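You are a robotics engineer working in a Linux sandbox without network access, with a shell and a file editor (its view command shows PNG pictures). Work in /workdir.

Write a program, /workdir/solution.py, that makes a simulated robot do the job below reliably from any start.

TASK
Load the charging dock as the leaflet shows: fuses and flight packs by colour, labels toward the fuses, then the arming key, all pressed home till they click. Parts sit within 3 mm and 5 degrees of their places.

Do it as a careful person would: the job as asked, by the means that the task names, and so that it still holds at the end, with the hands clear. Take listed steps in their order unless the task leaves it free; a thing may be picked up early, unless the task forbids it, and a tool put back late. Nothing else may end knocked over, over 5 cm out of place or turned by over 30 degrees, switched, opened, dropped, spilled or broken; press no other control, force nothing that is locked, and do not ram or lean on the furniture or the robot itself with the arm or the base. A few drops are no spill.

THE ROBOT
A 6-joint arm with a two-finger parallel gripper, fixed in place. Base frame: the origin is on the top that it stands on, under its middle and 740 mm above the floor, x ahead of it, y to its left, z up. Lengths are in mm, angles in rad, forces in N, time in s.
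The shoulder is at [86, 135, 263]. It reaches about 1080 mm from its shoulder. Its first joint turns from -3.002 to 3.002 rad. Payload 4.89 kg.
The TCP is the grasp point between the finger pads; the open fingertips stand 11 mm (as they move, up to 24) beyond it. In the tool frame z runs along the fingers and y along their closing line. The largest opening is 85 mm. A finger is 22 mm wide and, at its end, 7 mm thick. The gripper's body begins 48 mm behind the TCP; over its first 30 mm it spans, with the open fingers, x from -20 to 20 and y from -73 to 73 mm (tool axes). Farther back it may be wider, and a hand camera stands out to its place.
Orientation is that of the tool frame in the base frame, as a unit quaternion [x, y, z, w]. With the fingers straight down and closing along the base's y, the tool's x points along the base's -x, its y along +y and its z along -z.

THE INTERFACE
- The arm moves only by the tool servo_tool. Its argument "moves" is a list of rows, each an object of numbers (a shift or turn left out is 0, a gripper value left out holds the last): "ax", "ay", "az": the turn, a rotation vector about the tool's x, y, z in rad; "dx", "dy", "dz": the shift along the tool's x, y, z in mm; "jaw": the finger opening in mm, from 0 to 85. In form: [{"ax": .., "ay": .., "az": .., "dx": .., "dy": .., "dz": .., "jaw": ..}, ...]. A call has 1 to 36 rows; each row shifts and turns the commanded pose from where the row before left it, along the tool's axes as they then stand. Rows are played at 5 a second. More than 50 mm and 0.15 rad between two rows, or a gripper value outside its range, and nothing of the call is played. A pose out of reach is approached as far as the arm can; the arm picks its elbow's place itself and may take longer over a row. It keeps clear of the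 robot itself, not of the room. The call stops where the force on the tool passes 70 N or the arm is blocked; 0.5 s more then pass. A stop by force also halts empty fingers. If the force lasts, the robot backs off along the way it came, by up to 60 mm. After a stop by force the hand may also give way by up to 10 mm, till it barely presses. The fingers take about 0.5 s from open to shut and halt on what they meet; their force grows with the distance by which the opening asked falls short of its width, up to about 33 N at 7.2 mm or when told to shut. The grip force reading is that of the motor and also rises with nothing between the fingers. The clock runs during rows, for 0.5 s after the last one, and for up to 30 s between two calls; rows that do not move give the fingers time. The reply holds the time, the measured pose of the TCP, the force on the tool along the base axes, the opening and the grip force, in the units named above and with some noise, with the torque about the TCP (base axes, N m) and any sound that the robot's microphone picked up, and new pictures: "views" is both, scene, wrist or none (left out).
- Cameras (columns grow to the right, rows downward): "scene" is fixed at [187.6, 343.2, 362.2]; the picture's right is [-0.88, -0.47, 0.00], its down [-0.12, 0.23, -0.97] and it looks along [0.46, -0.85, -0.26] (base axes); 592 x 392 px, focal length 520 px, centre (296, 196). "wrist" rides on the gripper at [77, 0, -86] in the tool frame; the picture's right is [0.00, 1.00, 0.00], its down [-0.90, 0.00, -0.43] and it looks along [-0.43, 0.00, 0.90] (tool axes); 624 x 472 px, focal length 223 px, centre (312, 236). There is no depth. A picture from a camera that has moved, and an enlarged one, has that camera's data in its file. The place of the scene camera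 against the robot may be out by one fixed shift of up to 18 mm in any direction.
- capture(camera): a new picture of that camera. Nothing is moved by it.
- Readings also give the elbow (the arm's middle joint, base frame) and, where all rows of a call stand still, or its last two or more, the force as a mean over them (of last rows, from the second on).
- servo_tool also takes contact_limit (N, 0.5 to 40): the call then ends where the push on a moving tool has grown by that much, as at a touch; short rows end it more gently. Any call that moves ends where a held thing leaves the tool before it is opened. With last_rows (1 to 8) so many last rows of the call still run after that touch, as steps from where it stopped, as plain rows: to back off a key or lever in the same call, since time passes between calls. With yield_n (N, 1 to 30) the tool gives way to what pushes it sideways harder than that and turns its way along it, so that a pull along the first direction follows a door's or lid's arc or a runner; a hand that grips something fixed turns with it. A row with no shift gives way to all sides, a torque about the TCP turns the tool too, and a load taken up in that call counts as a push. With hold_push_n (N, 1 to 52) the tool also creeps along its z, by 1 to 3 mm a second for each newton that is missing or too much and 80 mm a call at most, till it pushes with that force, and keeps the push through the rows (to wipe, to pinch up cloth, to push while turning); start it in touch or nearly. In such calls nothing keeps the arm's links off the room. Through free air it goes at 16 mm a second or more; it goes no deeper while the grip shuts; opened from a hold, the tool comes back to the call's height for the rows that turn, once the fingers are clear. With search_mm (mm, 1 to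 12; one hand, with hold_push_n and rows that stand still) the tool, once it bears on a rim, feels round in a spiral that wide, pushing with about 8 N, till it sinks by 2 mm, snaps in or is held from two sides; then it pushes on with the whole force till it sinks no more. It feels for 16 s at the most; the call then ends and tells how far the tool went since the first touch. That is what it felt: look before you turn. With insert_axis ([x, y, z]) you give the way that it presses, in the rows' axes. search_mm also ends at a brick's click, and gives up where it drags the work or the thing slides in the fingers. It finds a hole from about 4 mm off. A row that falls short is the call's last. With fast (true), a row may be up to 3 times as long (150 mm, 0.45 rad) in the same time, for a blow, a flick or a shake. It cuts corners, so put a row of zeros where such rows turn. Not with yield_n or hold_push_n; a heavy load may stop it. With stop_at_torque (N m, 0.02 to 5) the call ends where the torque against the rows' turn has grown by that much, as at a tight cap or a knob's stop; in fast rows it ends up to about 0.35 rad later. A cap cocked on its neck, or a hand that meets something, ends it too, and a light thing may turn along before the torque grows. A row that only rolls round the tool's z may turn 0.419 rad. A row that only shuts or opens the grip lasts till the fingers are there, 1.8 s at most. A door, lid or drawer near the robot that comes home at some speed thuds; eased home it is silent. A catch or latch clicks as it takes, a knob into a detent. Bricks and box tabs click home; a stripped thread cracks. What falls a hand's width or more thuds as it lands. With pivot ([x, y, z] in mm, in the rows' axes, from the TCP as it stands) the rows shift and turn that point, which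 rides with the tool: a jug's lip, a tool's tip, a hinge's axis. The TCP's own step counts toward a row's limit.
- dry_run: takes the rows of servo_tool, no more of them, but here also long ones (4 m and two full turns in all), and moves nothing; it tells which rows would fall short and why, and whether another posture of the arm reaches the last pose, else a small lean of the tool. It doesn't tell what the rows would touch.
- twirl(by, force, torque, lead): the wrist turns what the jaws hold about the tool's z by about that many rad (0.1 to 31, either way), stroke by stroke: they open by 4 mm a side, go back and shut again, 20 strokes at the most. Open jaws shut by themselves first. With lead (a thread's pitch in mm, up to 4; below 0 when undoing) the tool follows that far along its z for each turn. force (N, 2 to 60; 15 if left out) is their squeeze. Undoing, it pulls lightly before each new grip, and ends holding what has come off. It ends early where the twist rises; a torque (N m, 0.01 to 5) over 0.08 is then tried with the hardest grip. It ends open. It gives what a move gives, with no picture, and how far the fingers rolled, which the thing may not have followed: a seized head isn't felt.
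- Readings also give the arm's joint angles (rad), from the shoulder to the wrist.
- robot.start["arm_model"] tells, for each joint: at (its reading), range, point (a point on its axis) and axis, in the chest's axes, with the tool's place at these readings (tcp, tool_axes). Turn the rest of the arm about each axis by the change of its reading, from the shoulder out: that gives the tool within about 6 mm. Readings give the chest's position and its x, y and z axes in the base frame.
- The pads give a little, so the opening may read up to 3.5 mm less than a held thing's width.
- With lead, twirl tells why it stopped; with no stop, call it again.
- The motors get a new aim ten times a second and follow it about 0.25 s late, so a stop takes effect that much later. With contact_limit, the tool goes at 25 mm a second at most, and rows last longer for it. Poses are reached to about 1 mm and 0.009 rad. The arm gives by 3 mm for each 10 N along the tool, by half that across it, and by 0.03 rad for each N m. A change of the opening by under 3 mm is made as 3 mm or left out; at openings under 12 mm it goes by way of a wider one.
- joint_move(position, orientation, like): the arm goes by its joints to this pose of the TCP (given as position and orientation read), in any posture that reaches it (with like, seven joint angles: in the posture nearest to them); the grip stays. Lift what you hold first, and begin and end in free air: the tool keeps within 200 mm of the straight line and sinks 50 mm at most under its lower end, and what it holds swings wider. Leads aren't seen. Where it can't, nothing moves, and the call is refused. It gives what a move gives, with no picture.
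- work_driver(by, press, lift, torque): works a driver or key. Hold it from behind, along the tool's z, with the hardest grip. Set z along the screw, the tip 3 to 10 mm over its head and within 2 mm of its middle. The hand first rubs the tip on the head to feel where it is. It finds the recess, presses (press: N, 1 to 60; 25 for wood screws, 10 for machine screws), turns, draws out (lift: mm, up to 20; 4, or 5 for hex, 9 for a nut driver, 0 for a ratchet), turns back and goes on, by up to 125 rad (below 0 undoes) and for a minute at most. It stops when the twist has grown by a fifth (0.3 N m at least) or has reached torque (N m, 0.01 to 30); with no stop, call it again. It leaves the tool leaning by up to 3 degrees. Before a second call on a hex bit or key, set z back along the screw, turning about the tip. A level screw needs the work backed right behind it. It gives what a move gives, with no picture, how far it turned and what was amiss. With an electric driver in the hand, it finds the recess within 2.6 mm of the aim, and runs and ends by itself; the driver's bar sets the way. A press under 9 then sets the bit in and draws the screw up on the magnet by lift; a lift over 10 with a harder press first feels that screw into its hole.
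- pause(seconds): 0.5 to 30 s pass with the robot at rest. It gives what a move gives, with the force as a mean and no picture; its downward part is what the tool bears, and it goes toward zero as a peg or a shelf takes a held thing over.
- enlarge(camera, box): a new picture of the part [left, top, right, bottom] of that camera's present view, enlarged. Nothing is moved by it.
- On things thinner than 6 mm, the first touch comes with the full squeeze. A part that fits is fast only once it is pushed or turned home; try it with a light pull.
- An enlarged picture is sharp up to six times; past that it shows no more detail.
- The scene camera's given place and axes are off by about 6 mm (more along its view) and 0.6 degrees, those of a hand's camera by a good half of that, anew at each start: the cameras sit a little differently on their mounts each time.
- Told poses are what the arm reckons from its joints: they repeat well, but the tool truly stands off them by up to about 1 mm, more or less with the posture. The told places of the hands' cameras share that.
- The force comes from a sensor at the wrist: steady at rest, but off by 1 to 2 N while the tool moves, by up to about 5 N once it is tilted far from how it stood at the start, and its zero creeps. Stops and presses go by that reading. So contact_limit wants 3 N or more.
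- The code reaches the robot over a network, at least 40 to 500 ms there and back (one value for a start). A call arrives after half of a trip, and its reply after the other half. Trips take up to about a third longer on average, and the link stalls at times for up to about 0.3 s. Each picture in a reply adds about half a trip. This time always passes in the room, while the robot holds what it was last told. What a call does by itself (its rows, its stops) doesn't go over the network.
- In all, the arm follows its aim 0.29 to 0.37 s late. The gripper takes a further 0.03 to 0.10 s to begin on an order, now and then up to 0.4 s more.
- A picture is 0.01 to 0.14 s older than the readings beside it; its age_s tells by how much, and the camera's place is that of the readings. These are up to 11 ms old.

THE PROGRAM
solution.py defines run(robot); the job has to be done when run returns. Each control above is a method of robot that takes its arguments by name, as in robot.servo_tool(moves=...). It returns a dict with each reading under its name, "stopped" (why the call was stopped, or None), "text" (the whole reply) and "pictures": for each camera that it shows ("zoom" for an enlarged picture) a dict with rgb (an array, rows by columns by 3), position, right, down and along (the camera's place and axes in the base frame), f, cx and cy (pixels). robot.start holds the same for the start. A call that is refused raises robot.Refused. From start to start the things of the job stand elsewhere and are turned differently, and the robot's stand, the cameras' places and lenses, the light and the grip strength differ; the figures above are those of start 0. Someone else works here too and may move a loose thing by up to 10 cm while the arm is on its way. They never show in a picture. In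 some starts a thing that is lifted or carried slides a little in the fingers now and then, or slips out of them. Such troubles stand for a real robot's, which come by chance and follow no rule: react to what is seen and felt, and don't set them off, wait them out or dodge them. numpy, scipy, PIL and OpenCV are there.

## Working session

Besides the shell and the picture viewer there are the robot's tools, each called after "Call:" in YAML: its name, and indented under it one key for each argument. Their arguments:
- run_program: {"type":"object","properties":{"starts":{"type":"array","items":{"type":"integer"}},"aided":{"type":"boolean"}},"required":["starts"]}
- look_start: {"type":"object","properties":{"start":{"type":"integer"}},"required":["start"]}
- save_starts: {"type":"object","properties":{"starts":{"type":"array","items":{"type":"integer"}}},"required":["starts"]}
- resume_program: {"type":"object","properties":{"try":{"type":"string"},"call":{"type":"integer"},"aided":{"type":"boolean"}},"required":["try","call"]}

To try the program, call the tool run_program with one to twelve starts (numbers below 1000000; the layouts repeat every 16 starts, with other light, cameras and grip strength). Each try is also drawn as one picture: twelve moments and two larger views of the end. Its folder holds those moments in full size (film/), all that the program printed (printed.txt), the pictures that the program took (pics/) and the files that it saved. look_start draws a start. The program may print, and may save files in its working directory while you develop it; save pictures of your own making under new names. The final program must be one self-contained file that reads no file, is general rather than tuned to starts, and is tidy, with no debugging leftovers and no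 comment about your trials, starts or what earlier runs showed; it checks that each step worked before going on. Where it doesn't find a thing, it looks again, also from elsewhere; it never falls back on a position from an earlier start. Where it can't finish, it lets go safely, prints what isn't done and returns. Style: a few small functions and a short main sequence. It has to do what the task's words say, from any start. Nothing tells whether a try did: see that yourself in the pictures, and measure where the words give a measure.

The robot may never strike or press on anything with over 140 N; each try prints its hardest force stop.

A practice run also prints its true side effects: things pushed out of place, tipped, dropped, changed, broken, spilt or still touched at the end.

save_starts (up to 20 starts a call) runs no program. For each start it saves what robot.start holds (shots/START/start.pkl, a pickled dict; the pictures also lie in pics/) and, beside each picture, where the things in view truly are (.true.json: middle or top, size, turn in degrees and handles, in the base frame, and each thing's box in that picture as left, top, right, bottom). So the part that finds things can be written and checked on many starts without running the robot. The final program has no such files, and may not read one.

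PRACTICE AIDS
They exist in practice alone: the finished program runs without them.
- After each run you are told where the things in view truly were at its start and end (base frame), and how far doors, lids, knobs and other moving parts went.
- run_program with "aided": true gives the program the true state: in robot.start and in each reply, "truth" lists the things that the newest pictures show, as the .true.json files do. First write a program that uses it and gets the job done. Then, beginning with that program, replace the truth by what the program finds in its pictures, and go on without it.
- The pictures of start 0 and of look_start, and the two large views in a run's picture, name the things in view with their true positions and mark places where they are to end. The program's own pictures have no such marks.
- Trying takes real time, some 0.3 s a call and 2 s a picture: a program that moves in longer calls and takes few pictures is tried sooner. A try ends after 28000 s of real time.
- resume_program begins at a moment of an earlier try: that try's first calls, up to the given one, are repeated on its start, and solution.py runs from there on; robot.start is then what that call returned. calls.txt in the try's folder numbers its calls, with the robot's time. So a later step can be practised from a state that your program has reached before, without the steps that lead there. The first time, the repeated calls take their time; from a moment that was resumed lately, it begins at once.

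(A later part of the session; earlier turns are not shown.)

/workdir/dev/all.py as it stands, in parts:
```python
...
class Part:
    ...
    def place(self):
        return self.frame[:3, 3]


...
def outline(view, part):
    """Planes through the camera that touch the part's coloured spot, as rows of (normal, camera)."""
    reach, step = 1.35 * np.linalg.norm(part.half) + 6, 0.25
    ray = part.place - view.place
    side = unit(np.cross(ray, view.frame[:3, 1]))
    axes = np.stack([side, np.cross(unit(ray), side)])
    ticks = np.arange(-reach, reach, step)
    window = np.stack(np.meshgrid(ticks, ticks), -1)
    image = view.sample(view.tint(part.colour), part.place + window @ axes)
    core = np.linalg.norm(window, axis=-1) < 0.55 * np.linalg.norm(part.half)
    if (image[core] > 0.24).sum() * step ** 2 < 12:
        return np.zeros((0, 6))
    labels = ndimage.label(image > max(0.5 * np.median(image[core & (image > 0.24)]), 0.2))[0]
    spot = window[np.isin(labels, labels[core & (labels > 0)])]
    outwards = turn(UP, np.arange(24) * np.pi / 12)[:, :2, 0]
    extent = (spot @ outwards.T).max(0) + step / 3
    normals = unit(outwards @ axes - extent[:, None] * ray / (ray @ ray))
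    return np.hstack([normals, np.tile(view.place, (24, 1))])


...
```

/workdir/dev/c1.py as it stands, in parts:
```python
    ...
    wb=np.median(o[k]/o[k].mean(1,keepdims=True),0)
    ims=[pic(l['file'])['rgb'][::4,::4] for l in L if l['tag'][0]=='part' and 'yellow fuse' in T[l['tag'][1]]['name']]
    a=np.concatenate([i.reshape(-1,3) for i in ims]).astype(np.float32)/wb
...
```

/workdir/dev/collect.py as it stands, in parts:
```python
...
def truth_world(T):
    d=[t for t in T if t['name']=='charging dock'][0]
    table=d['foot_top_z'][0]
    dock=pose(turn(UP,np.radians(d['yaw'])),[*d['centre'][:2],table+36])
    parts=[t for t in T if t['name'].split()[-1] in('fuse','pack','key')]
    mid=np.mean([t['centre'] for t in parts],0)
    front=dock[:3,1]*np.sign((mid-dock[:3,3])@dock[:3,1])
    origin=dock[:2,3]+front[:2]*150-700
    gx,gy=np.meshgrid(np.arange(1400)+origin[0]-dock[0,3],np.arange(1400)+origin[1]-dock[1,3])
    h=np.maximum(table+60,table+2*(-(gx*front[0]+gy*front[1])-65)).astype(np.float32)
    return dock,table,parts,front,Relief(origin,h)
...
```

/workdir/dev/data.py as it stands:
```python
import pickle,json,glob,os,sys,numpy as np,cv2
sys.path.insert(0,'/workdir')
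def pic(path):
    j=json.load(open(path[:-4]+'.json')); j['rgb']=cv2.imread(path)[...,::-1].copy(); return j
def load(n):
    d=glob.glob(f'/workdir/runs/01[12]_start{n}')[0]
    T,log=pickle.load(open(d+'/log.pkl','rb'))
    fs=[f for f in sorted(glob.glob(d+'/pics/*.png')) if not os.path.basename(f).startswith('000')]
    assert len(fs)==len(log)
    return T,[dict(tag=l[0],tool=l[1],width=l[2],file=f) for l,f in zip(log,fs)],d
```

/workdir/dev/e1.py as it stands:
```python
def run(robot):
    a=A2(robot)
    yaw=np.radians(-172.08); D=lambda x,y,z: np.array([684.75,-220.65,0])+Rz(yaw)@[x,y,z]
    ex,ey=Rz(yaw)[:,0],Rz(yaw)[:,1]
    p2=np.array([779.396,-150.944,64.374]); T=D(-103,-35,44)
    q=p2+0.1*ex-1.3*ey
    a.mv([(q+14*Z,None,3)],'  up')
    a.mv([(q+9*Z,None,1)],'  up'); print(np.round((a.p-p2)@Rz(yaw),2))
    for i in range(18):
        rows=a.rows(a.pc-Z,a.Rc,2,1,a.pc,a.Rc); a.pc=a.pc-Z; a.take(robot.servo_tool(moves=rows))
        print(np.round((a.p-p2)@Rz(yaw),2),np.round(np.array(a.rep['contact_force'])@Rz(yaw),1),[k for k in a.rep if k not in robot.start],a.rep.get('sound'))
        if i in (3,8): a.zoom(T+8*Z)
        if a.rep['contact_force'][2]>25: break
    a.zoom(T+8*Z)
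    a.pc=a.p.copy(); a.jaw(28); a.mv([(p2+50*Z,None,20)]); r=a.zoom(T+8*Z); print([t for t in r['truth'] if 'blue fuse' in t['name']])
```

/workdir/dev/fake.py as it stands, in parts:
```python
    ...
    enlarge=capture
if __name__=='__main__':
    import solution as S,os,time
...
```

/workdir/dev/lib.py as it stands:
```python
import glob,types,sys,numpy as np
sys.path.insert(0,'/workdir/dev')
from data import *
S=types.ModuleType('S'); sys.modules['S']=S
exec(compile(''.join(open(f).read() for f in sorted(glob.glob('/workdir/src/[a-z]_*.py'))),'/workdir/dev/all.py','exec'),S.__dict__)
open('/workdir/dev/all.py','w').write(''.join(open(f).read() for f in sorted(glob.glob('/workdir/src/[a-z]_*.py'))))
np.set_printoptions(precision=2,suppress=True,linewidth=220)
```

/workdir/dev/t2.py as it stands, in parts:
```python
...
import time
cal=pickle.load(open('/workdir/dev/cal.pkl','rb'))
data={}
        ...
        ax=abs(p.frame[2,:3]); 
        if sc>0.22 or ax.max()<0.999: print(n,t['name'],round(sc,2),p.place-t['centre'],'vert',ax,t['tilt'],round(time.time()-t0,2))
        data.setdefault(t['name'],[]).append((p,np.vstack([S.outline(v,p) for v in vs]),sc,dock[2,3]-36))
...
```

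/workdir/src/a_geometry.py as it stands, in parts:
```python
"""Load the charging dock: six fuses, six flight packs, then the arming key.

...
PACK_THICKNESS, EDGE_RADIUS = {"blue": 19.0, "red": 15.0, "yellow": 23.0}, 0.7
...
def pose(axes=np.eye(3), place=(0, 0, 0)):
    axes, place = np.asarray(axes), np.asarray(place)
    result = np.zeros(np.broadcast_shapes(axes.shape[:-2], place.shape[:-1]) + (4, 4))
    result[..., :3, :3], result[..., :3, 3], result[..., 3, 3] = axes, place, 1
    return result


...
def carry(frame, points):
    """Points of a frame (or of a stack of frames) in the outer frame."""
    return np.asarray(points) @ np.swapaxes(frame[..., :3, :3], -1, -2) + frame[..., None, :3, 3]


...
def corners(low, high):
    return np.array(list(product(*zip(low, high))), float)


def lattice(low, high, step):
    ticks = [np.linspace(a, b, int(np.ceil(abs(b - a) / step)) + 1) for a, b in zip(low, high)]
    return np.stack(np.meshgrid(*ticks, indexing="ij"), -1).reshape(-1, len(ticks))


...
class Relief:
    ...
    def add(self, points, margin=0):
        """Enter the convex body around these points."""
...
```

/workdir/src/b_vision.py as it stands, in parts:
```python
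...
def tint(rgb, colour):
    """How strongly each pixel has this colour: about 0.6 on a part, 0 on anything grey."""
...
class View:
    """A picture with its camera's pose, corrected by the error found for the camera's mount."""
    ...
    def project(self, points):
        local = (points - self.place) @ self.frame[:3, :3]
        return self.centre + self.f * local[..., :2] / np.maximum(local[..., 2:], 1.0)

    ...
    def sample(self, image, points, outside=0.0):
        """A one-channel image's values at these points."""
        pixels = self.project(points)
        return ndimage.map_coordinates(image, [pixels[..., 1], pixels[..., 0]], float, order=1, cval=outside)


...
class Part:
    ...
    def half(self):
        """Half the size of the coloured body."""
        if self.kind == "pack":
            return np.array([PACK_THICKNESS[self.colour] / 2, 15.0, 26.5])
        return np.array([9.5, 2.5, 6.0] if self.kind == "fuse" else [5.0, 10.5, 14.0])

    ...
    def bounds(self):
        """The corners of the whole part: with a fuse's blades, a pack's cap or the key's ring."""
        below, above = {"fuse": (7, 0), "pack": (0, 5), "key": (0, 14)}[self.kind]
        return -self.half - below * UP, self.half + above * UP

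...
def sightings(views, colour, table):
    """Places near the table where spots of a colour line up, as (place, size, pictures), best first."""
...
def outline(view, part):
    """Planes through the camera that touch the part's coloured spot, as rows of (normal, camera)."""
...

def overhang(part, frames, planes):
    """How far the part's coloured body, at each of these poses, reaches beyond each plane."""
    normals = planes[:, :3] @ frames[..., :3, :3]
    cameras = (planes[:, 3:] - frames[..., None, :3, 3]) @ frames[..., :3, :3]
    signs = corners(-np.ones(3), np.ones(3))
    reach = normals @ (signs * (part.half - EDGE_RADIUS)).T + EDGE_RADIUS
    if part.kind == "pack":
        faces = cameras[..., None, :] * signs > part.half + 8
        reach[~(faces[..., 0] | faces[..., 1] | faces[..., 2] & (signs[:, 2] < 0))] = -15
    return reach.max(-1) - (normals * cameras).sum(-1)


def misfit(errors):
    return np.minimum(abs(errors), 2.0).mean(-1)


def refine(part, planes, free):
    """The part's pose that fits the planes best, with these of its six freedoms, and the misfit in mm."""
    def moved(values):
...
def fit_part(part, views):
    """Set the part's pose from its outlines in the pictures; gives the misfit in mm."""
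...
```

```bash
cd /workdir && cat > dev/t3.py <<'EOF'
from lib import *
cal=pickle.load(open('/workdir/dev/cal.pkl','rb'))
def draw(v,p,half=150):
    im=cv2.cvtColor(np.uint8(np.clip(v.rgb*1.3,0,255)),cv2.COLOR_RGB2BGR); im=cv2.resize(im,None,fx=2,fy=2,interpolation=cv2.INTER_CUBIC)
    C=S.corners(-p.half,p.half); P=v.project(S.carry(p.frame,C))*2+.5
    for i in range(8):
        for j in range(i):
            if bin(i^j).count('1')==1: cv2.line(im,tuple(np.int32(P[i]*16)),tuple(np.int32(P[j]*16)),(255,255,255),1,cv2.LINE_AA,4)
    c=P.mean(0); return cv2.resize(cv2.getRectSubPix(im,(2*half,2*half),tuple(map(float,c))),(320,320),interpolation=cv2.INTER_AREA)
if __name__=='__main__':
  ims=[]
  for n,name,k in [(17,'yellow fuse',0),(17,'yellow fuse',1),(27,'blue fuse',0),(22,'blue fuse',0),(30,'blue fuse',0),(18,'yellow fuse',0),(16,'yellow flight pack',0),(17,'red flight pack',0),(16,'arming key',0)]:
    T,L,d=load(n); w,dock,mount=cal[n]
    i=[i for i,t in enumerate(T) if t['name']==name][k]; t=T[i]
    vs=[S.View(pic(l['file']),w,mount) for l in L if l['tag']==('part',i)]
    p=S.Part(name.split()[-1],name.split()[0].replace('arming','green'),S.pose(place=t['centre'])); S.fit_part(p,vs); S.fit_part(p,vs)
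    ims+=[draw(v,p,150 if 'fuse' in name else 330 if 'pack' in name else 200) for v in vs]
    print(n,name,[S.overhang(p,p.frame,S.outline(v,p)).round(1) for v in vs])
  cv2.imwrite('v/a.png',np.vstack([np.hstack(ims[i:i+6]) for i in range(0,18,6)]))
EOF
python3 dev/t3.py | cut -c1-330
```

```text
17 yellow fuse [array([ 0.7,  1.1,  1.2,  1.4,  1.3,  1.2,  1. ,  0.9,  0.5,  0.1, -0.1, -0.2, -0.1, -0. ,  0.1,  0.3,  0.3,  0.4,  0.4,  0.4,  0.4,  0.3,  0.2,  0.5]), array([0.2, 0.2, 0.2, 0.3, 0.3, 0.2, 0.8, 0.7, 0.6, 0.5, 0.3, 0.1, 0.1, 0.1, 0.1, 0.2, 0. , 0. , 0.1, 0. , 0.1, 0.1, 0.1, 0. ])]
17 yellow fuse [array([ 1.2,  1.4,  1.4,  1.5,  1.4,  1.5,  1.3,  0.9,  0.5,  0.2,  0. ,  0.3,  0.2,  0.1,  0. , -0. , -0.2,  0. ,  0.2,  0.2,  0.2,  0.3,  0.3,  0.8]), array([ 0.1,  0.1,  0. ,  0. , -0.1,  0. ,  0.5,  0.4,  0.3,  0.2,  0.4,  0.4,  0.3,  0.2,  0.1,  0.1, -0. ,  0.1,  0.2,  0.2,  0.2,  0.3,  0.2,  0.2])]
27 blue fuse [array([ 1.6,  1.6,  1.5,  1.3,  1. ,  0.6,  0.3, -0.1, -0.1,  0. ,  0.1, -0. , -0. ,  0.1,  0.1,  0.1, -0.1, -0.2, -0. ,  0.1,  0.3,  0.9,  1.2,  1.3]), array([ 0.2,  0. , -0.1,  0.2,  0.1,  0.1,  0.1,  0.1,  0.2,  0.3,  0.1,  0.2,  0.2,  0.2,  0. ,  0. ,  0.1,  0.2,  0.2,  0.2,  0.3,  0.3,  0.2,  0.2])]
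22 blue fuse [array([-0.1, -0.1, -0.1,  0. ,  0.1,  0.1,  0.1,  0. , -0. ,  0.2,  0.6,  1. , -0. , -0.1, -0.1,  0. ,  0.1,  0.2,  0.2,  0.2,  0.3,  0.2,  0.7,  1. ]), array([ 0.5,  0.1,  0.2,  0.2,  0.3,  0.3,  0.2,  0. , -0.1, -0.1,  0.3,  0.1, -0.1,  0.1,  0.2,  0.1,  0. , -0. , -0.1, -0.2, -0.3,  0.2,  1.1,  0.8])]
30 blue fuse [array([ 1.4,  1.3,  1.1,  1. ,  0.7,  0.3,  0.2,  0.1,  0. , -0.2, -0.1,  0. ,  0.2,  0.1,  0. , -0. , -0. ,  0. ,  0.1,  0.4,  0.7,  0.8,  1. ,  1.2]), array([ 0.1, -0.2, -0.1,  0.2,  0.5,  0.7,  1. ,  1. ,  0.7,  0.8,  0.7,  0.6,  0.5,  0.4,  0.5,  0.6,  0.7,  0.7,  0.7,  0.6,  0.3,  0.2,  0.1,  0. ])]
18 yellow fuse [array([ 4.6,  4.6,  4.3,  3.8,  3.1,  2.1,  0.9, -0.4, -0.3, -0.2, -0.1,  0. ,  0.2,  0.1,  0.2,  0.3,  0.4,  0.5,  0.6,  0.5,  1. ,  2.2,  3.3,  4.1]), array([ 0.2,  0.2,  0.2,  0.4,  0.3,  0.3,  0.3,  0.2,  0.1,  0. ,  0. , -0. ,  0. ,  0.1, -0.1, -0.1, -0.2, -0.2,  0. ,  0.2,  0.5,  0.8,  1. , -0. ])]
16 yellow flight pack [array([ 1.6,  1.7,  1.6,  1.2,  0.8,  0.3, -0.3,  1.2,  0.9,  0.5,  0. , -0.2, -0.1,  0. ,  0.2,  0.4,  0.5,  8.8, 17.8, 20.9, 19.8, 16.1, 10.3,  3.9]), array([ 0.5,  0.3,  0.2,  0. , -0.1, -0.2,  0.4,  0.7,  0.9,  1.1,  1.2,  1.6,  2.8,  2.6,  2.4,  2. ,  1.3,  1. ,  0.9,  0.6,  0.3,  0. , -0.3, -0. ])]
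17 red flight pack [array([ 3.8,  3.6,  3.6,  3.3,  2.7,  1.8,  0.9, -0.3, -1. ,  0.3,  0.1, -0. , -0.1, -0.2, -0.2, -0.2, -0.2, -0.1,  0. ,  0.2,  0.3,  0.5,  3.2,  3.6]), array([ 0.1,  0.1,  0.1,  0.1,  0.2,  0.1,  0. , -0.2, -0. ,  0.2,  0.2,  0.2, -0.3, -0.2,  0. ,  0.2,  0.4,  0.3,  0.2,  0.1, -0. , -0. , -0.1,  0.1])]
16 arming key [array([0.1, 0.2, 0.3, 0.3, 0.3, 0.2, 0.3, 0. , 0.1, 0.1, 0.1, 0.1, 0.1, 0.3, 0.3, 0.4, 0.3, 0.3, 0.3, 0.2, 0.4, 0.5, 0.3, 0.2]), array([0.1, 0. , 0.1, 0.2, 0.3, 0.4, 0.5, 0.2, 0.2, 0.3, 0.2, 0.1, 0.1, 0. , 0.1, 0.2, 0.3, 0.3, 0.3, 0.5, 1.5, 2.4, 3.2, 3.3])]
```

View /workdir/v/a.png

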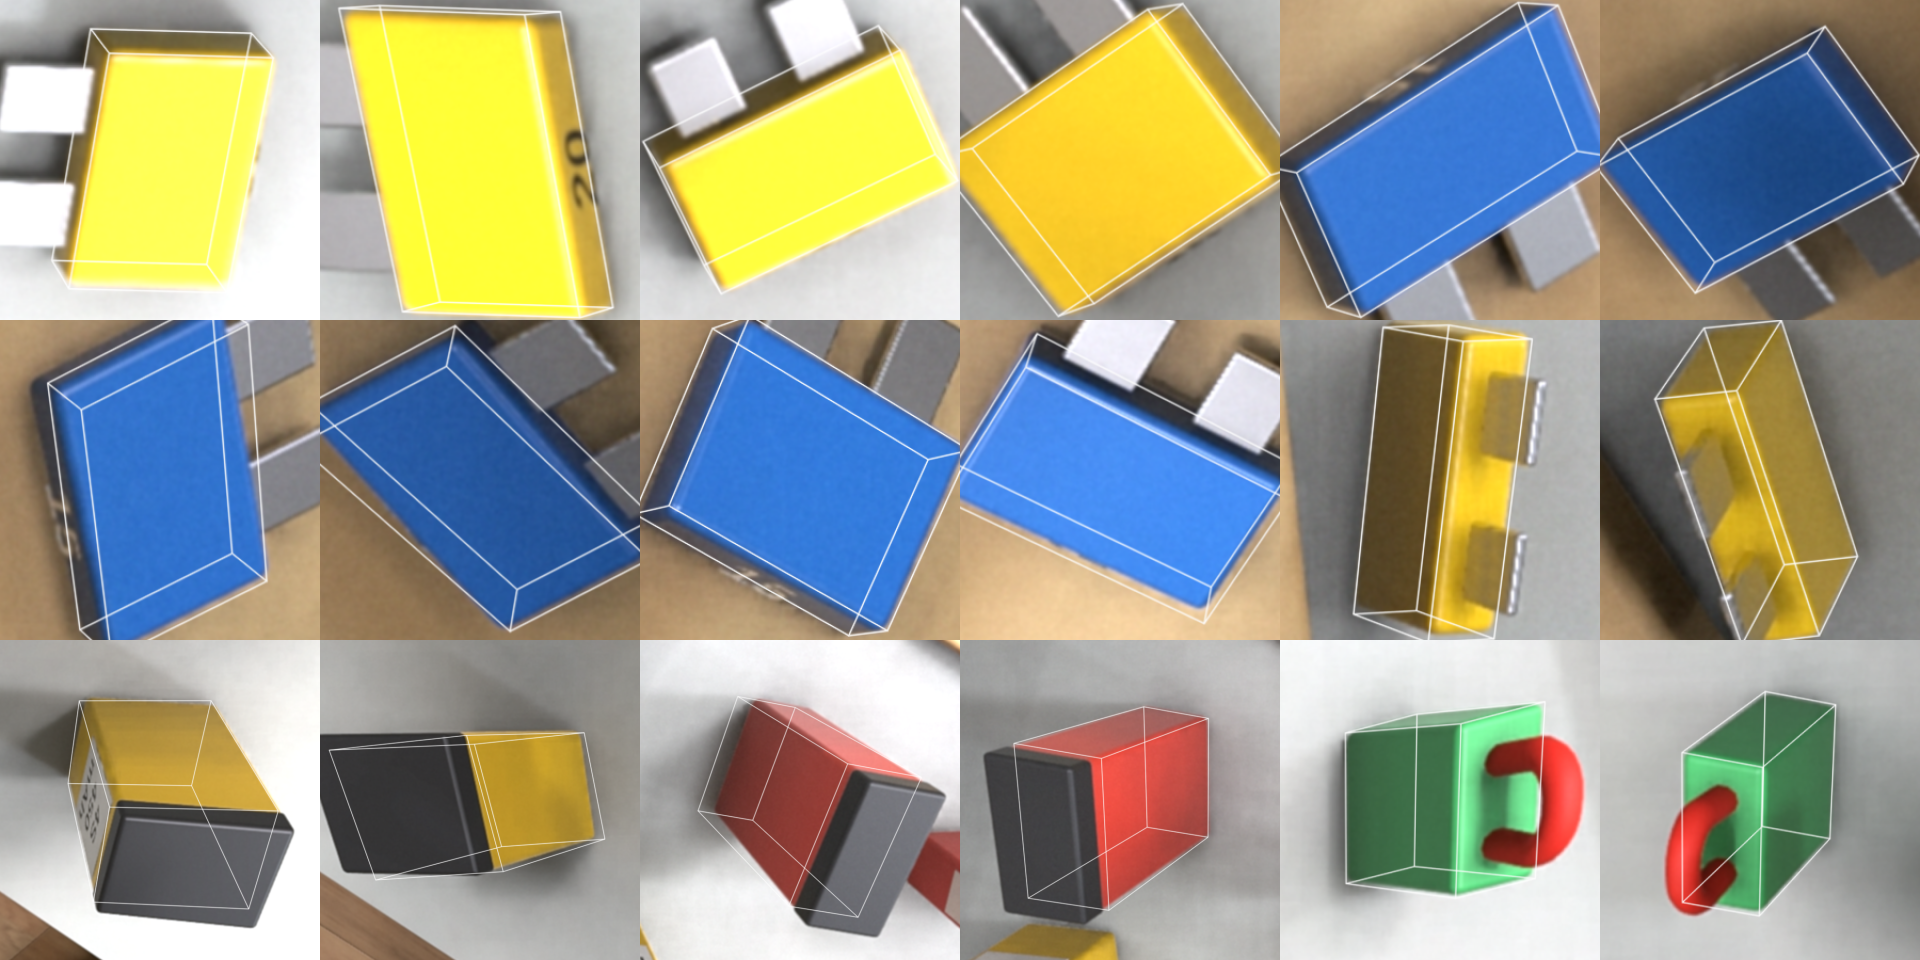

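```bash
cd /workdir && python3 - <<'EOF'
s=open('src/b_vision.py').read()
a=s.index('def overhang('); b=s.index('def misfit(')
s=s[:a]+'''def overhang(part, frames, planes):
    """How far the part's coloured body, at each of these poses, reaches beyond each plane.

    A face that is seen at a flat angle may lose its colour, so it hardly counts."""
    normals = planes[:, :3] @ frames[..., :3, :3]
    cameras = (planes[:, 3:] - frames[..., None, :3, 3]) @ frames[..., :3, :3]
    reach = normals @ (SIGNS * (part.half - EDGE_RADIUS)).T + EDGE_RADIUS - (normals * cameras).sum(-1)[..., None]
    facing = (cameras[..., None, :] * SIGNS - part.half) / np.linalg.norm(cameras, axis=-1)[..., None, None]
    if part.kind == "pack":
        facing[..., SIGNS[:, 2] > 0, 2] = -1
        facing[..., 1] *= 0.7
    facing = facing.max(-1)
    whole = np.where(facing > 0, reach, -30).max(-1)
    sure = np.where(facing > (0.3 if part.kind == "pack" else 0.55), reach, -30).max(-1)
    return 0.9 * np.clip(0, sure, whole) + 0.1 * np.minimum(whole, 1.0)


'''+s[b:]
s=s.replace('''RESTS = ''','''SIGNS = corners(-np.ones(3), np.ones(3))
RESTS = ''')
s=s.replace("15.0, 26.5])","15.0, 25.0])").replace('"pack": (0, 5)','"pack": (0, 8)').replace("[9.5, 2.5, 6.0] if self.kind == \"fuse\" else [5.0, 10.5, 14.0]","[9.45, 2.5, 6.15] if self.kind == \"fuse\" else [5.0, 10.4, 13.9]")
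open('src/b_vision.py','w').write(s)
EOF
sed -i 's/if sc>0.22 or ax.max()<0.999/if sc>0.2 or ax.max()<0.999/' dev/t2.py; python3 dev/t2.py
```

```text
16 red fuse 0.25 [-2.94  2.14 -1.09] vert [0.17 0.99 0.01] 90 0.15
17 blue flight pack 0.25 [ 0.68  0.82 -4.6 ] vert [0. 0. 1.] 0 0.23
17 red flight pack 0.22 [-0.97 -0.07 -3.77] vert [0. 0. 1.] 0 0.2
17 arming key 0.25 [ 0.49  0.65 -8.5 ] vert [0. 0. 1.] 0 0.16
18 blue flight pack 0.21 [ 0.79 -0.37 -3.78] vert [0. 0. 1.] 0 0.2
18 arming key 0.39 [ 0.45 -0.75 -8.14] vert [0. 0. 1.] 0 0.15
19 yellow fuse 0.03 [-0.99  1.17  2.03] vert [0.08 0.01 1.  ] 4 0.15
19 arming key 0.34 [-1.17  1.08 -9.7 ] vert [0. 0. 1.] 0 0.16
20 blue flight pack 0.21 [ 0.29  1.27 -1.99] vert [0. 0. 1.] 0 0.19
20 yellow flight pack 0.55 [-0.49  0.56 -4.37] vert [0. 0. 1.] 0 0.25
21 blue fuse 0.07 [-1.7  -2.9  -2.34] vert [0.01 0.94 0.34] 115 0.13
21 red flight pack 0.23 [ 0.45  0.31 -5.62] vert [0. 0. 1.] 0 0.22
21 yellow fuse 0.21 [ 0.26  0.34 -6.22] vert [0. 0. 1.] 180 0.16
21 arming key 0.21 [ 0.1   0.59 -8.67] vert [0. 0. 1.] 0 0.16
22 yellow flight pack 0.34 [-0.28  0.5  -4.98] vert [0. 0. 1.] 0 0.24
22 arming key 0.27 [ 0.56 -0.14 -8.08] vert [0. 0. 1.] 0 0.13
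23 blue flight pack 0.2 [-2.54 -0.53 -7.7 ] vert [0. 0. 1.] 0 0.24
23 red fuse 0.27 [ 0.14  2.01 -2.38] vert [0. 1. 0.] 116 0.17
23 yellow fuse 0.12 [ 0.27  3.02 -2.31] vert [0.01 0.96 0.28] 115 0.17
23 arming key 0.31 [-0.3  -0.41 -8.18] vert [0. 0. 1.] 0 0.17
24 blue flight pack 0.26 [-0.37  0.81 -3.73] vert [0. 0. 1.] 0 0.19
24 yellow fuse 0.09 [ 0.16 -2.38 -2.77] vert [0.02 0.96 0.28] 113 0.17
25 blue flight pack 0.37 [-1.    0.09 -0.51] vert [0. 0. 1.] 0 0.21
25 yellow flight pack 0.25 [-1.28 -0.68 -2.18] vert [0.03 0.04 1.  ] 0 0.21
25 arming key 0.35 [-1.1   0.04 -8.38] vert [0. 0. 1.] 0 0.16
26 yellow flight pack 0.34 [-0.9 -0.  -3.9] vert [0. 0. 1.] 0 0.23
27 blue flight pack 0.22 [-0.18 -0.07 -3.83] vert [0. 0. 1.] 0 0.19
27 yellow flight pack 0.27 [-0.48 -0.4  -2.03] vert [0. 0. 1.] 0 0.21
28 yellow flight pack 0.47 [-0.4   1.05 -1.6 ] vert [0. 0. 1.] 0 0.2
28 red fuse 0.2 [-2.06 -2.09 -3.32] vert [0. 1. 0.] 117 0.14
28 arming key 0.29 [-0.97  0.69 -7.61] vert [0. 0. 1.] 0 0.15
29 arming key 0.2 [-0.18  0.37 -6.87] vert [0. 0. 1.] 0 0.14
30 blue flight pack 0.25 [ 0.63 -0.44 -4.86] vert [0. 0. 1.] 0 0.21
30 arming key 0.21 [ 0.91 -0.28 -7.96] vert [0. 0. 1.] 0 0.18
blue fuse 32 32 [9.38 2.45 6.14 4.29 0.07] [0.08 0.33 0.17 5.34 0.03]
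blue flight pack 16 16 [ 9.57 14.84 24.7  25.11  0.2 ] [0.61 0.54 0.37 2.13 0.08]
red fuse 32 32 [9.42 2.5  6.19 3.1  0.06] [0.09 0.99 0.15 6.06 0.06]
red flight pack 16 16 [ 7.44 14.76 24.82 25.24  0.13] [0.17 0.27 0.2  1.49 0.06]
yellow fuse 32 32 [9.37 2.39 6.1  4.28 0.08] [0.07 0.33 0.11 6.41 0.04]
yellow flight pack 16 14 [11.17 14.58 24.56 24.8   0.09] [0.98 0.59 0.56 3.82 0.1 ]
arming key 16 16 [ 5.1  10.38 13.68 13.7   0.21] [0.07 0.09 0.93 1.2  0.09]
```

```bash
cd /workdir && cat > dev/t4.py <<'EOF'
from lib import *
cal=pickle.load(open('/workdir/dev/cal.pkl','rb'))
rows={}
for n in range(16,32):
    T,L,d=load(n); w,dock,mount=cal[n]
    for i,t in enumerate(T):
        vs=[S.View(pic(l['file']),w,mount) for l in L if l['tag']==('part',i)]
        if not vs: continue
        col=t['name'].split()[0].replace('arming','green'); kind=t['name'].split()[-1]
        p=S.Part(kind,col,S.pose(place=t['centre'])); S.fit_part(p,vs); sc=S.fit_part(p,vs)
        for v in vs:
            cam=(v.place-p.place)@p.frame[:3,:3]
            for ax in range(3):
                s=np.sign(cam[ax]); f=(abs(cam[ax])-p.half[ax])/np.linalg.norm(cam)
                if f<.12 or abs(p.frame[2,ax])>.7: continue
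                for lvl in (-.5,.5):
                    pts=S.lattice(-p.half*.6,p.half*.6,2); pts[:,ax]=s*p.half[ax]
                    up=abs(p.frame[2,:3]).argmax(); pts[:,up]=lvl*p.half[up]*np.sign(p.frame[2,up])
                    if kind=='pack' and ax==1: continue
                    rows.setdefault((kind,col,lvl),[]).append((f,np.median(v.sample(v.tint(col),S.carry(p.frame,pts)))))
for k,r in sorted(rows.items()):
    r=np.array(r); print(k,end=' ')
    for a,b in ((.12,.2),(.2,.3),(.3,.4),(.4,.5),(.5,.8)):
        m=r[(r[:,0]>=a)&(r[:,0]<b),1]
        print(np.percentile(m,[10,50]) if len(m) else '-',len(m),end=' | ')
    print()
EOF
python3 dev/t4.py
```

```text
('fuse', 'blue', -0.5) [-0.16  0.08] 13 | [-0.01  0.12] 21 | [0.01 0.27] 33 | [0.04 0.24] 33 | [0.11 0.11] 1 | 
('fuse', 'blue', 0.5) [0.09 0.33] 13 | [0.21 0.42] 21 | [0.27 0.46] 33 | [0.24 0.45] 33 | [0.48 0.48] 1 | 
('fuse', 'red', -0.5) [0.1  0.14] 16 | [0.02 0.26] 23 | [0.14 0.28] 25 | [-0.01  0.31] 37 | [-0.01 -0.  ] 2 | 
('fuse', 'red', 0.5) [0.28 0.33] 16 | [0.24 0.37] 23 | [0.33 0.42] 25 | [0.33 0.42] 37 | [0.05 0.21] 2 | 
('fuse', 'yellow', -0.5) [0.   0.03] 17 | [0.   0.06] 17 | [0.   0.18] 32 | [0.   0.19] 34 | [0. 0.] 3 | 
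('fuse', 'yellow', 0.5) [0.19 0.31] 17 | [0.12 0.28] 17 | [0.19 0.35] 32 | [0.18 0.36] 34 | [0.05 0.24] 3 | 
('key', 'green', -0.5) [0.22 0.29] 6 | [0.34 0.38] 12 | [0.37 0.4 ] 15 | [0.36 0.43] 19 | - 0 | 
('key', 'green', 0.5) [0.24 0.32] 6 | [0.37 0.42] 12 | [0.41 0.44] 15 | [0.4  0.46] 19 | - 0 | 
('pack', 'blue', -0.5) [0.26 0.33] 6 | [0.39 0.42] 7 | [0.43 0.46] 2 | [0.44 0.51] 11 | - 0 | 
('pack', 'blue', 0.5) [0.28 0.37] 6 | [0.43 0.49] 7 | [0.53 0.54] 2 | [0.49 0.55] 11 | - 0 | 
('pack', 'red', -0.5) [0.09 0.27] 4 | [0.21 0.34] 10 | [0.34 0.38] 3 | [0.4  0.43] 10 | [0.42 0.42] 1 | 
('pack', 'red', 0.5) [0.07 0.3 ] 4 | [0.29 0.4 ] 10 | [0.41 0.42] 3 | [0.45 0.5 ] 10 | [0.44 0.44] 1 | 
('pack', 'yellow', -0.5) [0.   0.08] 8 | [0.12 0.24] 13 | [0.29 0.38] 4 | [0.31 0.36] 6 | - 0 | 
('pack', 'yellow', 0.5) [0. 0.] 8 | [0.25 0.33] 13 | [0.3  0.45] 4 | [0.33 0.41] 6 | - 0 | 
```

```bash
cd /workdir && cat > dev/t5.py <<'EOF'
from lib import *
import re
cal=pickle.load(open('/workdir/dev/cal.pkl','rb'))
items=[]
for n in range(16,32):
    T,L,d=load(n); w,dock,mount=cal[n]
    for i,t in enumerate(T):
        fs=[l['file'] for l in L if l['tag']==('part',i)]
        if fs: items.append((n,t,fs,w,mount,dock[2,3]-36))
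src=open('/workdir/dev/all.py').read()
def trial(name,*reps):
    s=src
    for a,b in reps: assert a in s,a; s=s.replace(a,b)
    exec(s,S.__dict__)
    z={'fuse':[],'pack':[],'key':[]}; sc={k:[] for k in z}; tl=[]; ph=[]
    for n,t,fs,w,mount,table in items:
        vs=[S.View(pic(f),w,mount) for f in fs]
        col=t['name'].split()[0].replace('arming','green'); kind=t['name'].split()[-1]
        p=S.Part(kind,col,S.pose(place=t['centre'])); S.fit_part(p,vs); sc[kind].append(S.fit_part(p,vs))
        a=np.degrees(np.arccos(min(1,abs(p.frame[2,:3]).max()))); h=t['foot_top_z'][1]-t['foot_top_z'][0]
        if kind=='fuse':
            if 7<h<17: tl.append(round(a))
            elif a>1 and t['tilt']!=4: ph.append(round(a))
            if h<7: e=p.place[2]-table-2.5; z[kind].append(e-8*(e>4))
        else: z[kind].append(p.place[2]-table)
    print(name,{k:(np.median(v).round(2).item(),np.std(v).round(2).item(),np.percentile(sc[k],[50,95]).round(2).tolist()) for k,v in z.items()},'lean',tl,'phantom',ph,flush=True)
th="max(0.5 * np.median(image[core & (image > 0.24)]), 0.2)"
trial('base')
trial('.15',(th,'0.15'))
trial('.12',(th,'0.12'))
trial('.15 pull.3',(th,'0.15'),('0.9 * np.clip(0, sure, whole) + 0.1','0.7 * np.clip(0, sure, whole) + 0.3'))
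trial('.15 pull.6',(th,'0.15'),('0.9 * np.clip(0, sure, whole) + 0.1','0.4 * np.clip(0, sure, whole) + 0.6'))
EOF
python3 dev/t5.py
```

```text
base {'fuse': (-0.17, 0.44, [0.07, 0.17]), 'pack': (25.17, 2.09, [0.14, 0.36]), 'key': (13.56, 0.43, [0.21, 0.36])} lean [10, 20, 0, 16, 16, 0] phantom []
.15 {'fuse': (0.0, 0.43, [0.09, 0.19]), 'pack': (25.58, 2.33, [0.1, 0.33]), 'key': (13.73, 0.42, [0.22, 0.37])} lean [24, 20, 0, 25, 17, 0] phantom []
.12 {'fuse': (0.04, 0.46, [0.12, 0.24]), 'pack': (25.55, 2.71, [0.1, 0.32]), 'key': (13.76, 0.5, [0.25, 0.39])} lean [10, 19, 0, 25, 17, 0] phantom []
.15 pull.3 {'fuse': (0.03, 0.42, [0.1, 0.22]), 'pack': (25.49, 2.3, [0.18, 0.37]), 'key': (13.76, 0.4, [0.22, 0.36])} lean [10, 19, 0, 24, 21, 0] phantom []
.15 pull.6 {'fuse': (0.09, 0.42, [0.11, 0.26]), 'pack': (25.33, 1.36, [0.25, 0.47]), 'key': (13.83, 0.39, [0.22, 0.35])} lean [24, 21, 0, 25, 21, 0] phantom []
```

```bash
cd /workdir && python3 - <<'EOF'
s=open('src/b_vision.py').read()
s=s.replace("max(0.5 * np.median(image[core & (image > 0.24)]), 0.2)","0.15").replace('0.9 * np.clip(0, sure, whole) + 0.1','0.6 * np.clip(0, sure, whole) + 0.4')
open('src/b_vision.py','w').write(s)
EOF
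cat > dev/t6.py <<'EOF'
from lib import *
import time
cal=pickle.load(open('/workdir/dev/cal.pkl','rb'))
for n in range(16,32):
    T,L,d=load(n); w,dock,mount=cal[n]; table=dock[2,3]-36
    vs=[S.View(pic(l['file']),w,mount) for l in L if l['tag']=='survey']
    parts=[t for t in T if t['name'].split()[-1] in('fuse','pack','key')]; got=set(); t0=time.time(); good=[]; bad=[]
    front=np.sign(np.mean([(np.array(t['centre'])-dock[:3,3])@dock[:3,1] for t in parts]))
    for col in S.COLOURS+('green',):
        for place,size,seen in S.sightings(vs,col,table):
            loc=(place-dock[:3,3])@dock[:3,:3]
            if abs(loc[0])<135 and abs(loc[1])<62 and n!=19: continue
            fits=[]
            for kind in (('key',) if col=='green' else ('fuse','pack')):
                p=S.Part(kind,col,S.pose(place=place)); sc=S.fit_part(p,seen)
                if sc<9: sc=S.fit_part(p,seen)
                fits.append((sc,p))
            sc,p=min(fits,key=lambda f:f[0])
            m=[i for i,t in enumerate(parts) if np.linalg.norm(p.place-t['centre'])<12 and t['name'].split()[-1]==p.kind and t['name'].split()[0].replace('arming','green')==col]
            if m and m[0] not in got:
                got.add(m[0]); e=np.linalg.norm((p.place-parts[m[0]]['centre'])[:2])
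                good.append(f"{p.kind[0]}{size:.0f}/{sc:.2f}/{len(seen)}"+(f'!{e:.0f}' if e>(4.5 if p.kind=='fuse' else 2) else ''))
            else: bad.append(f"{col[0]}{p.kind[0]}{size:.0f}/{sc:.2f}/{len(seen)}@{loc[0]:.0f},{loc[1]*front:.0f},{p.place[2]-table:.0f}")
    print(n,round(time.time()-t0,1),'missing',[(parts[i]['name'],parts[i]['centre']) for i in range(13) if i not in got],'\n  ',' '.join(good),'\n   BAD',' '.join(b for b in bad if 'inf' not in b and float(b.split('/')[1])<1.0),len(bad),flush=True)
EOF
python3 dev/t6.py
```

```text
16 15.8 missing [] 
   f14/0.34/5 f15/0.48/4 p35/0.49/4 p31/0.64/3 f14/0.49/7 f15/0.43/4 p21/0.46/5 p30/0.37/4 f15/0.28/4 f13/0.41/4 p25/0.57/2!3 p32/0.54/2!7 k19/0.54/5 
   BAD bf10/0.62/3@-67,-155,30 bp5/0.63/2@-6,-152,27 bp5/0.34/2@-66,-173,63 rf9/0.80/5@180,112,32 rf7/0.93/3@41,-152,49 rf6/0.70/3@-60,-168,44 rf11/0.57/3@-87,-162,31 rp5/0.37/3@-41,-164,33 44
17 16.0 missing [('yellow fuse', [585.0, 13.0, 3.0])] 
   f15/0.47/7 f14/0.43/4 p33/0.42/4 p24/0.28/3 f12/0.37/6 f15/0.39/5 p29/0.39/5 p31/0.40/5 f13/0.57/4 p31/0.84/3!5 p30/0.81/3!2 k19/0.68/6 
   BAD bp10/0.76/3@-191,-140,36 bf11/0.91/2@33,-233,11 bf13/0.69/2@122,-213,19 rf9/0.61/5@165,11,30 rf6/0.90/3@-84,-153,49 rp10/0.28/3@-210,-138,64 rp14/0.41/2@108,-214,-1 rp5/0.33/2@-166,-148,40 rp5/0.85/2@156,162,6 yp5/0.95/2@296,123,68 yp4/0.48/2@273,160,51 yp5/0.48/2@282,145,61 yp5/0.46/2@277,121,65 yp5/0.41/2@281,88,35 yp8/0.43/2@135,-242,2 46
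18 12.1 missing [('yellow flight pack', [893.0, 7.0, 29.0]), ('yellow flight pack', [739.0, -18.0, 29.0])] 
   f15/0.56/5 f15/0.42/3 p30/0.55/3 p23/0.26/2 f15/0.37/7 f15/0.39/6 p29/0.54/5 p25/0.55/4 f13/0.53/3 f8/0.76/3 k19/0.50/5 
   BAD rf8/0.66/5@154,83,30 rp6/0.35/2@-54,-144,22 rp6/0.33/2@-184,-126,36 yp23/0.56/4@-83,188,14 yp21/0.36/3@-240,190,3 yp4/0.45/2@220,214,50 yp5/0.79/2@250,182,36 yp5/0.59/2@234,201,52 27
19 14.2 missing [('yellow flight pack', [728.0, -2.0, -31.0]), ('yellow flight pack', [908.0, -19.0, -31.0])] 
   f15/0.46/5 p31/0.69/4!2 f14/0.63/3 p22/0.18/2 f15/0.36/5 p24/0.67/5 p25/0.38/5 f15/0.59/5 f13/0.55/6 f14/0.70/4 k23/0.32/5 
   BAD bp27/0.77/3@-27,-42,41 bp27/0.57/2@-171,-46,19 bp5/0.63/2@-96,-161,-25 bf11/0.32/2@-156,-155,25 bp22/0.27/2@52,281,26 rf10/0.75/5@170,24,30 rp26/0.85/3@-62,-43,23 rp26/0.63/2@-134,-45,19 rf11/0.71/2@175,-237,21 rf11/0.84/2@59,-233,45 yp25/0.67/3@9,-40,40 yp25/0.37/2@-99,-43,30 yp8/0.34/2@222,-269,-13 gk17/0.91/4@47,-43,23 34
20 16.5 missing [('yellow flight pack', [877.0, 115.0, 29.0])] 
   f15/0.40/4 f12/0.41/3 p31/0.50/3 p29/0.68/3 f15/0.59/7 f15/0.36/5 p25/0.38/4 p31/0.32/4 f15/0.43/5 f15/0.28/3 p26/0.58/3!2 k19/0.53/5 
   BAD bf9/0.59/5@11,-202,31 bp13/0.63/4@266,-108,38 bp10/0.34/2@227,-221,17 bp13/0.60/3@313,-84,32 rf9/0.64/5@183,92,31 rf9/0.63/5@-6,-213,34 rp6/0.63/5@111,-167,27 rf14/0.68/4@281,-104,56 rp10/0.38/2@210,-172,39 rp9/0.33/2@253,-221,-1 yf5/0.86/3@314,217,25 yp18/0.36/3@-125,237,18 yf6/0.74/2@312,177,43 yp5/0.34/2@294,233,33 34
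21 15.0 missing [('yellow flight pack', [836.0, 145.0, 29.0])] 
   f15/0.66/7 f15/0.49/5 p27/0.48/5 p31/0.45/4 f15/0.46/7 f15/0.47/5 p29/0.37/4 p25/1.00/4 f13/0.54/6 f9/0.58/4 p26/0.86/3 k22/0.59/5 
   BAD bf10/0.74/3@-162,-155,33 bp12/0.75/3@156,-174,49 rp9/0.58/5@199,19,61 rp13/0.88/3@141,-177,35 rp5/0.34/2@-138,-167,41 yp19/0.36/2@-109,215,-2 yf9/0.58/2@161,-182,42 39
22 14.2 missing [] 
   f15/0.56/7 f15/0.46/5 p25/0.45/4 p22/0.25/3 f15/0.53/6 f15/0.43/5 p33/0.48/5 p26/0.58/3 f13/0.78/7 f15/0.49/6 p26/1.06/5!3 p25/0.59/3!3 k22/0.66/3 
   BAD bp11/0.68/3@91,-183,9 bp9/0.99/2@-104,-243,27 rf10/0.78/4@111,-189,33 rp5/0.66/4@65,-191,39 rp8/0.31/2@-281,-95,62 rp10/0.34/2@-79,-248,17 rp5/0.53/2@-86,-254,41 27
23 11.4 missing [('yellow flight pack', [761.0, -6.0, -31.0])] 
   f15/0.53/5 f16/0.71/6 p28/0.46/4 p23/0.68/4 f16/0.89/6 f15/0.34/5 p25/0.52/5 p26/0.40/4 f14/0.32/6 f14/0.61/5 p27/0.61/3 k21/0.58/7 
   BAD rp9/0.40/6@163,44,42 yp22/0.70/3@-241,201,13 29
24 12.4 missing [('yellow fuse', [520.0, 179.0, 3.0]), ('yellow flight pack', [907.0, 153.0, 29.0]), ('blue flight pack', [769.0, 158.0, 29.0])] 
   f15/0.51/6 f14/0.41/4 p29/0.36/3 f15/0.49/6 p24/0.32/5 f14/0.31/3 p33/0.40/2 f13/0.58/4 p26/0.40/2 k20/0.53/6 
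   BAD bp10/0.34/2@-153,-156,2 rf9/0.88/6@171,46,31 rf7/0.93/3@-45,-152,41 rp6/0.40/3@-127,-161,43 rf12/0.95/3@155,-150,40 rf8/0.67/2@-171,-161,32 rf12/0.87/2@140,-150,39 rp9/0.43/2@58,-180,46 rp4/0.68/2@154,-125,33 rp6/0.45/2@-148,-169,49 46
25 9.1 missing [('yellow flight pack', [774.0, 56.0, -31.0])] 
   f14/0.76/7 f15/0.36/6 p25/0.36/4 p26/0.23/2 f12/0.43/7 f14/0.29/5 p23/0.38/5 p30/0.58/4 f12/0.53/5 f14/0.66/4 p26/0.59/3 k22/0.70/6 
   BAD rf9/0.98/6@-169,22,36 rp12/0.36/2@-247,-192,8 yp6/0.71/2@195,203,-6 13
26 22.4 missing [('red flight pack', [900.0, 227.0, 29.0])] 
   f15/0.34/7 f15/0.33/4 p38/0.41/4 p30/0.43/4 f15/0.40/7 f15/0.36/5 p28/0.39/5 f14/0.62/5 f12/0.66/4 p32/0.79/3!3 p26/0.60/3 k19/0.62/6 
   BAD bf11/0.90/4@173,-109,31 bp5/0.31/3@113,-116,35 bp13/0.38/3@-92,-163,40 bf4/0.44/3@-95,-149,55 rf9/0.78/6@-170,-21,31 rp7/0.62/4@67,-128,26 rp6/0.61/3@149,-117,44 rf10/0.64/3@191,-106,32 rp6/0.43/3@169,-120,55 rf11/0.70/2@-38,-188,47 rp13/0.39/2@-126,-223,21 rp4/0.39/2@-108,-149,39 rf12/0.61/2@-156,-195,22 rf11/0.84/2@-89,-260,2 yp5/0.37/3@154,-120,43 yp6/0.79/2@-332,133,98 yp5/0.36/2@-318,96,35 yp8/0.40/2@-154,-271,-0 yf8/0.65/2@-77,-225,10 66
27 12.6 missing [('yellow fuse', [553.0, -80.0, 3.0]), ('yellow flight pack', [818.0, -416.0, 29.0])] 
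   f14/0.62/7 p34/0.51/5 f15/0.41/4 p34/0.60/4 f14/0.45/6 p30/0.50/4 f14/0.38/4 p31/0.53/3 f13/0.88/7 p23/0.56/3!4 k20/0.85/6 
   BAD bf10/0.56/5@-76,-134,30 bf10/0.72/2@170,-246,18 bf10/0.73/2@124,-214,50 rf8/0.46/6@161,4,33 rf9/0.84/4@-97,-134,33 rp7/0.78/3@-53,-146,49 rp13/0.35/2@238,-237,18 yp12/0.34/2@249,283,-23 yp7/0.38/2@276,-272,-4 31
28 14.3 missing [('yellow flight pack', [440.0, -501.0, 29.0])] 
   f15/0.46/5 p37/0.34/4 f15/0.45/4 p27/0.73/2 f15/0.60/5 f12/0.22/4 p25/0.66/4 p33/0.33/3 f12/0.51/6 f14/0.58/4 p28/0.53/2!4 k21/0.43/3 
   BAD bf11/0.85/4@-21,-106,33 bp9/0.34/2@194,-270,-13 bp7/0.79/2@19,-178,-5 bp6/0.77/2@-24,-123,52 rf7/0.89/5@81,-144,50 rp10/0.41/4@-40,-104,51 rf9/0.35/3@184,-4,30 rp11/0.41/2@179,-217,52 yp25/0.68/3@-39,163,12 47
29 12.4 missing [] 
   f15/0.47/6 f14/0.39/4 p31/0.55/4 p23/0.35/4 f15/0.37/6 p34/0.42/5 f15/0.34/4 p28/0.43/4 f13/0.79/6 f10/0.48/5 p28/0.50/3!2 p32/0.37/2!3 k22/0.60/6 
   BAD rf10/0.90/5@162,74,33 rp6/0.80/3@-43,-165,51 rf10/0.56/3@-169,-184,34 rf14/0.67/2@-169,-213,53 yp4/0.39/2@239,212,38 yp4/0.42/2@248,199,38 gk3/0.94/2@205,233,26 gk3/0.99/2@193,210,48 gk3/0.96/2@233,130,19 35
30 8.7 missing [('yellow flight pack', [886.0, 27.0, -31.0]), ('yellow flight pack', [968.0, -3.0, -31.0])] 
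   f15/0.59/6 f11/0.42/6 p33/0.43/3 p25/0.27/3 f15/0.42/7 f14/0.26/4 p28/0.47/4 p26/0.33/3 f13/0.64/6 f13/0.69/3 k21/0.52/6 
   BAD bf7/0.72/2@129,212,15 rf9/0.97/5@198,69,31 rp12/0.40/2@210,-240,27 yp8/0.35/2@261,-271,-23 23
31 12.6 missing [('yellow flight pack', [895.0, -33.0, 29.0])] 
   f15/0.44/5 f14/0.65/4 p24/0.47/4 p29/0.60/3 f15/0.42/5 p19/0.33/4 f15/0.35/3 p33/0.38/3 f14/0.39/6 f15/0.53/4 p27/0.83/3!3 k20/0.74/6 
   BAD bf11/0.53/3@-188,-157,30 bf10/0.72/2@16,-211,37 bf13/0.87/2@129,-194,21 rf8/0.76/6@90,106,30 rp5/0.36/3@-162,-164,44 rf10/0.69/2@-207,-160,33 rp13/0.55/2@115,-189,36 rp13/0.72/2@143,-194,0 yp9/0.34/2@140,-218,-2 32
```

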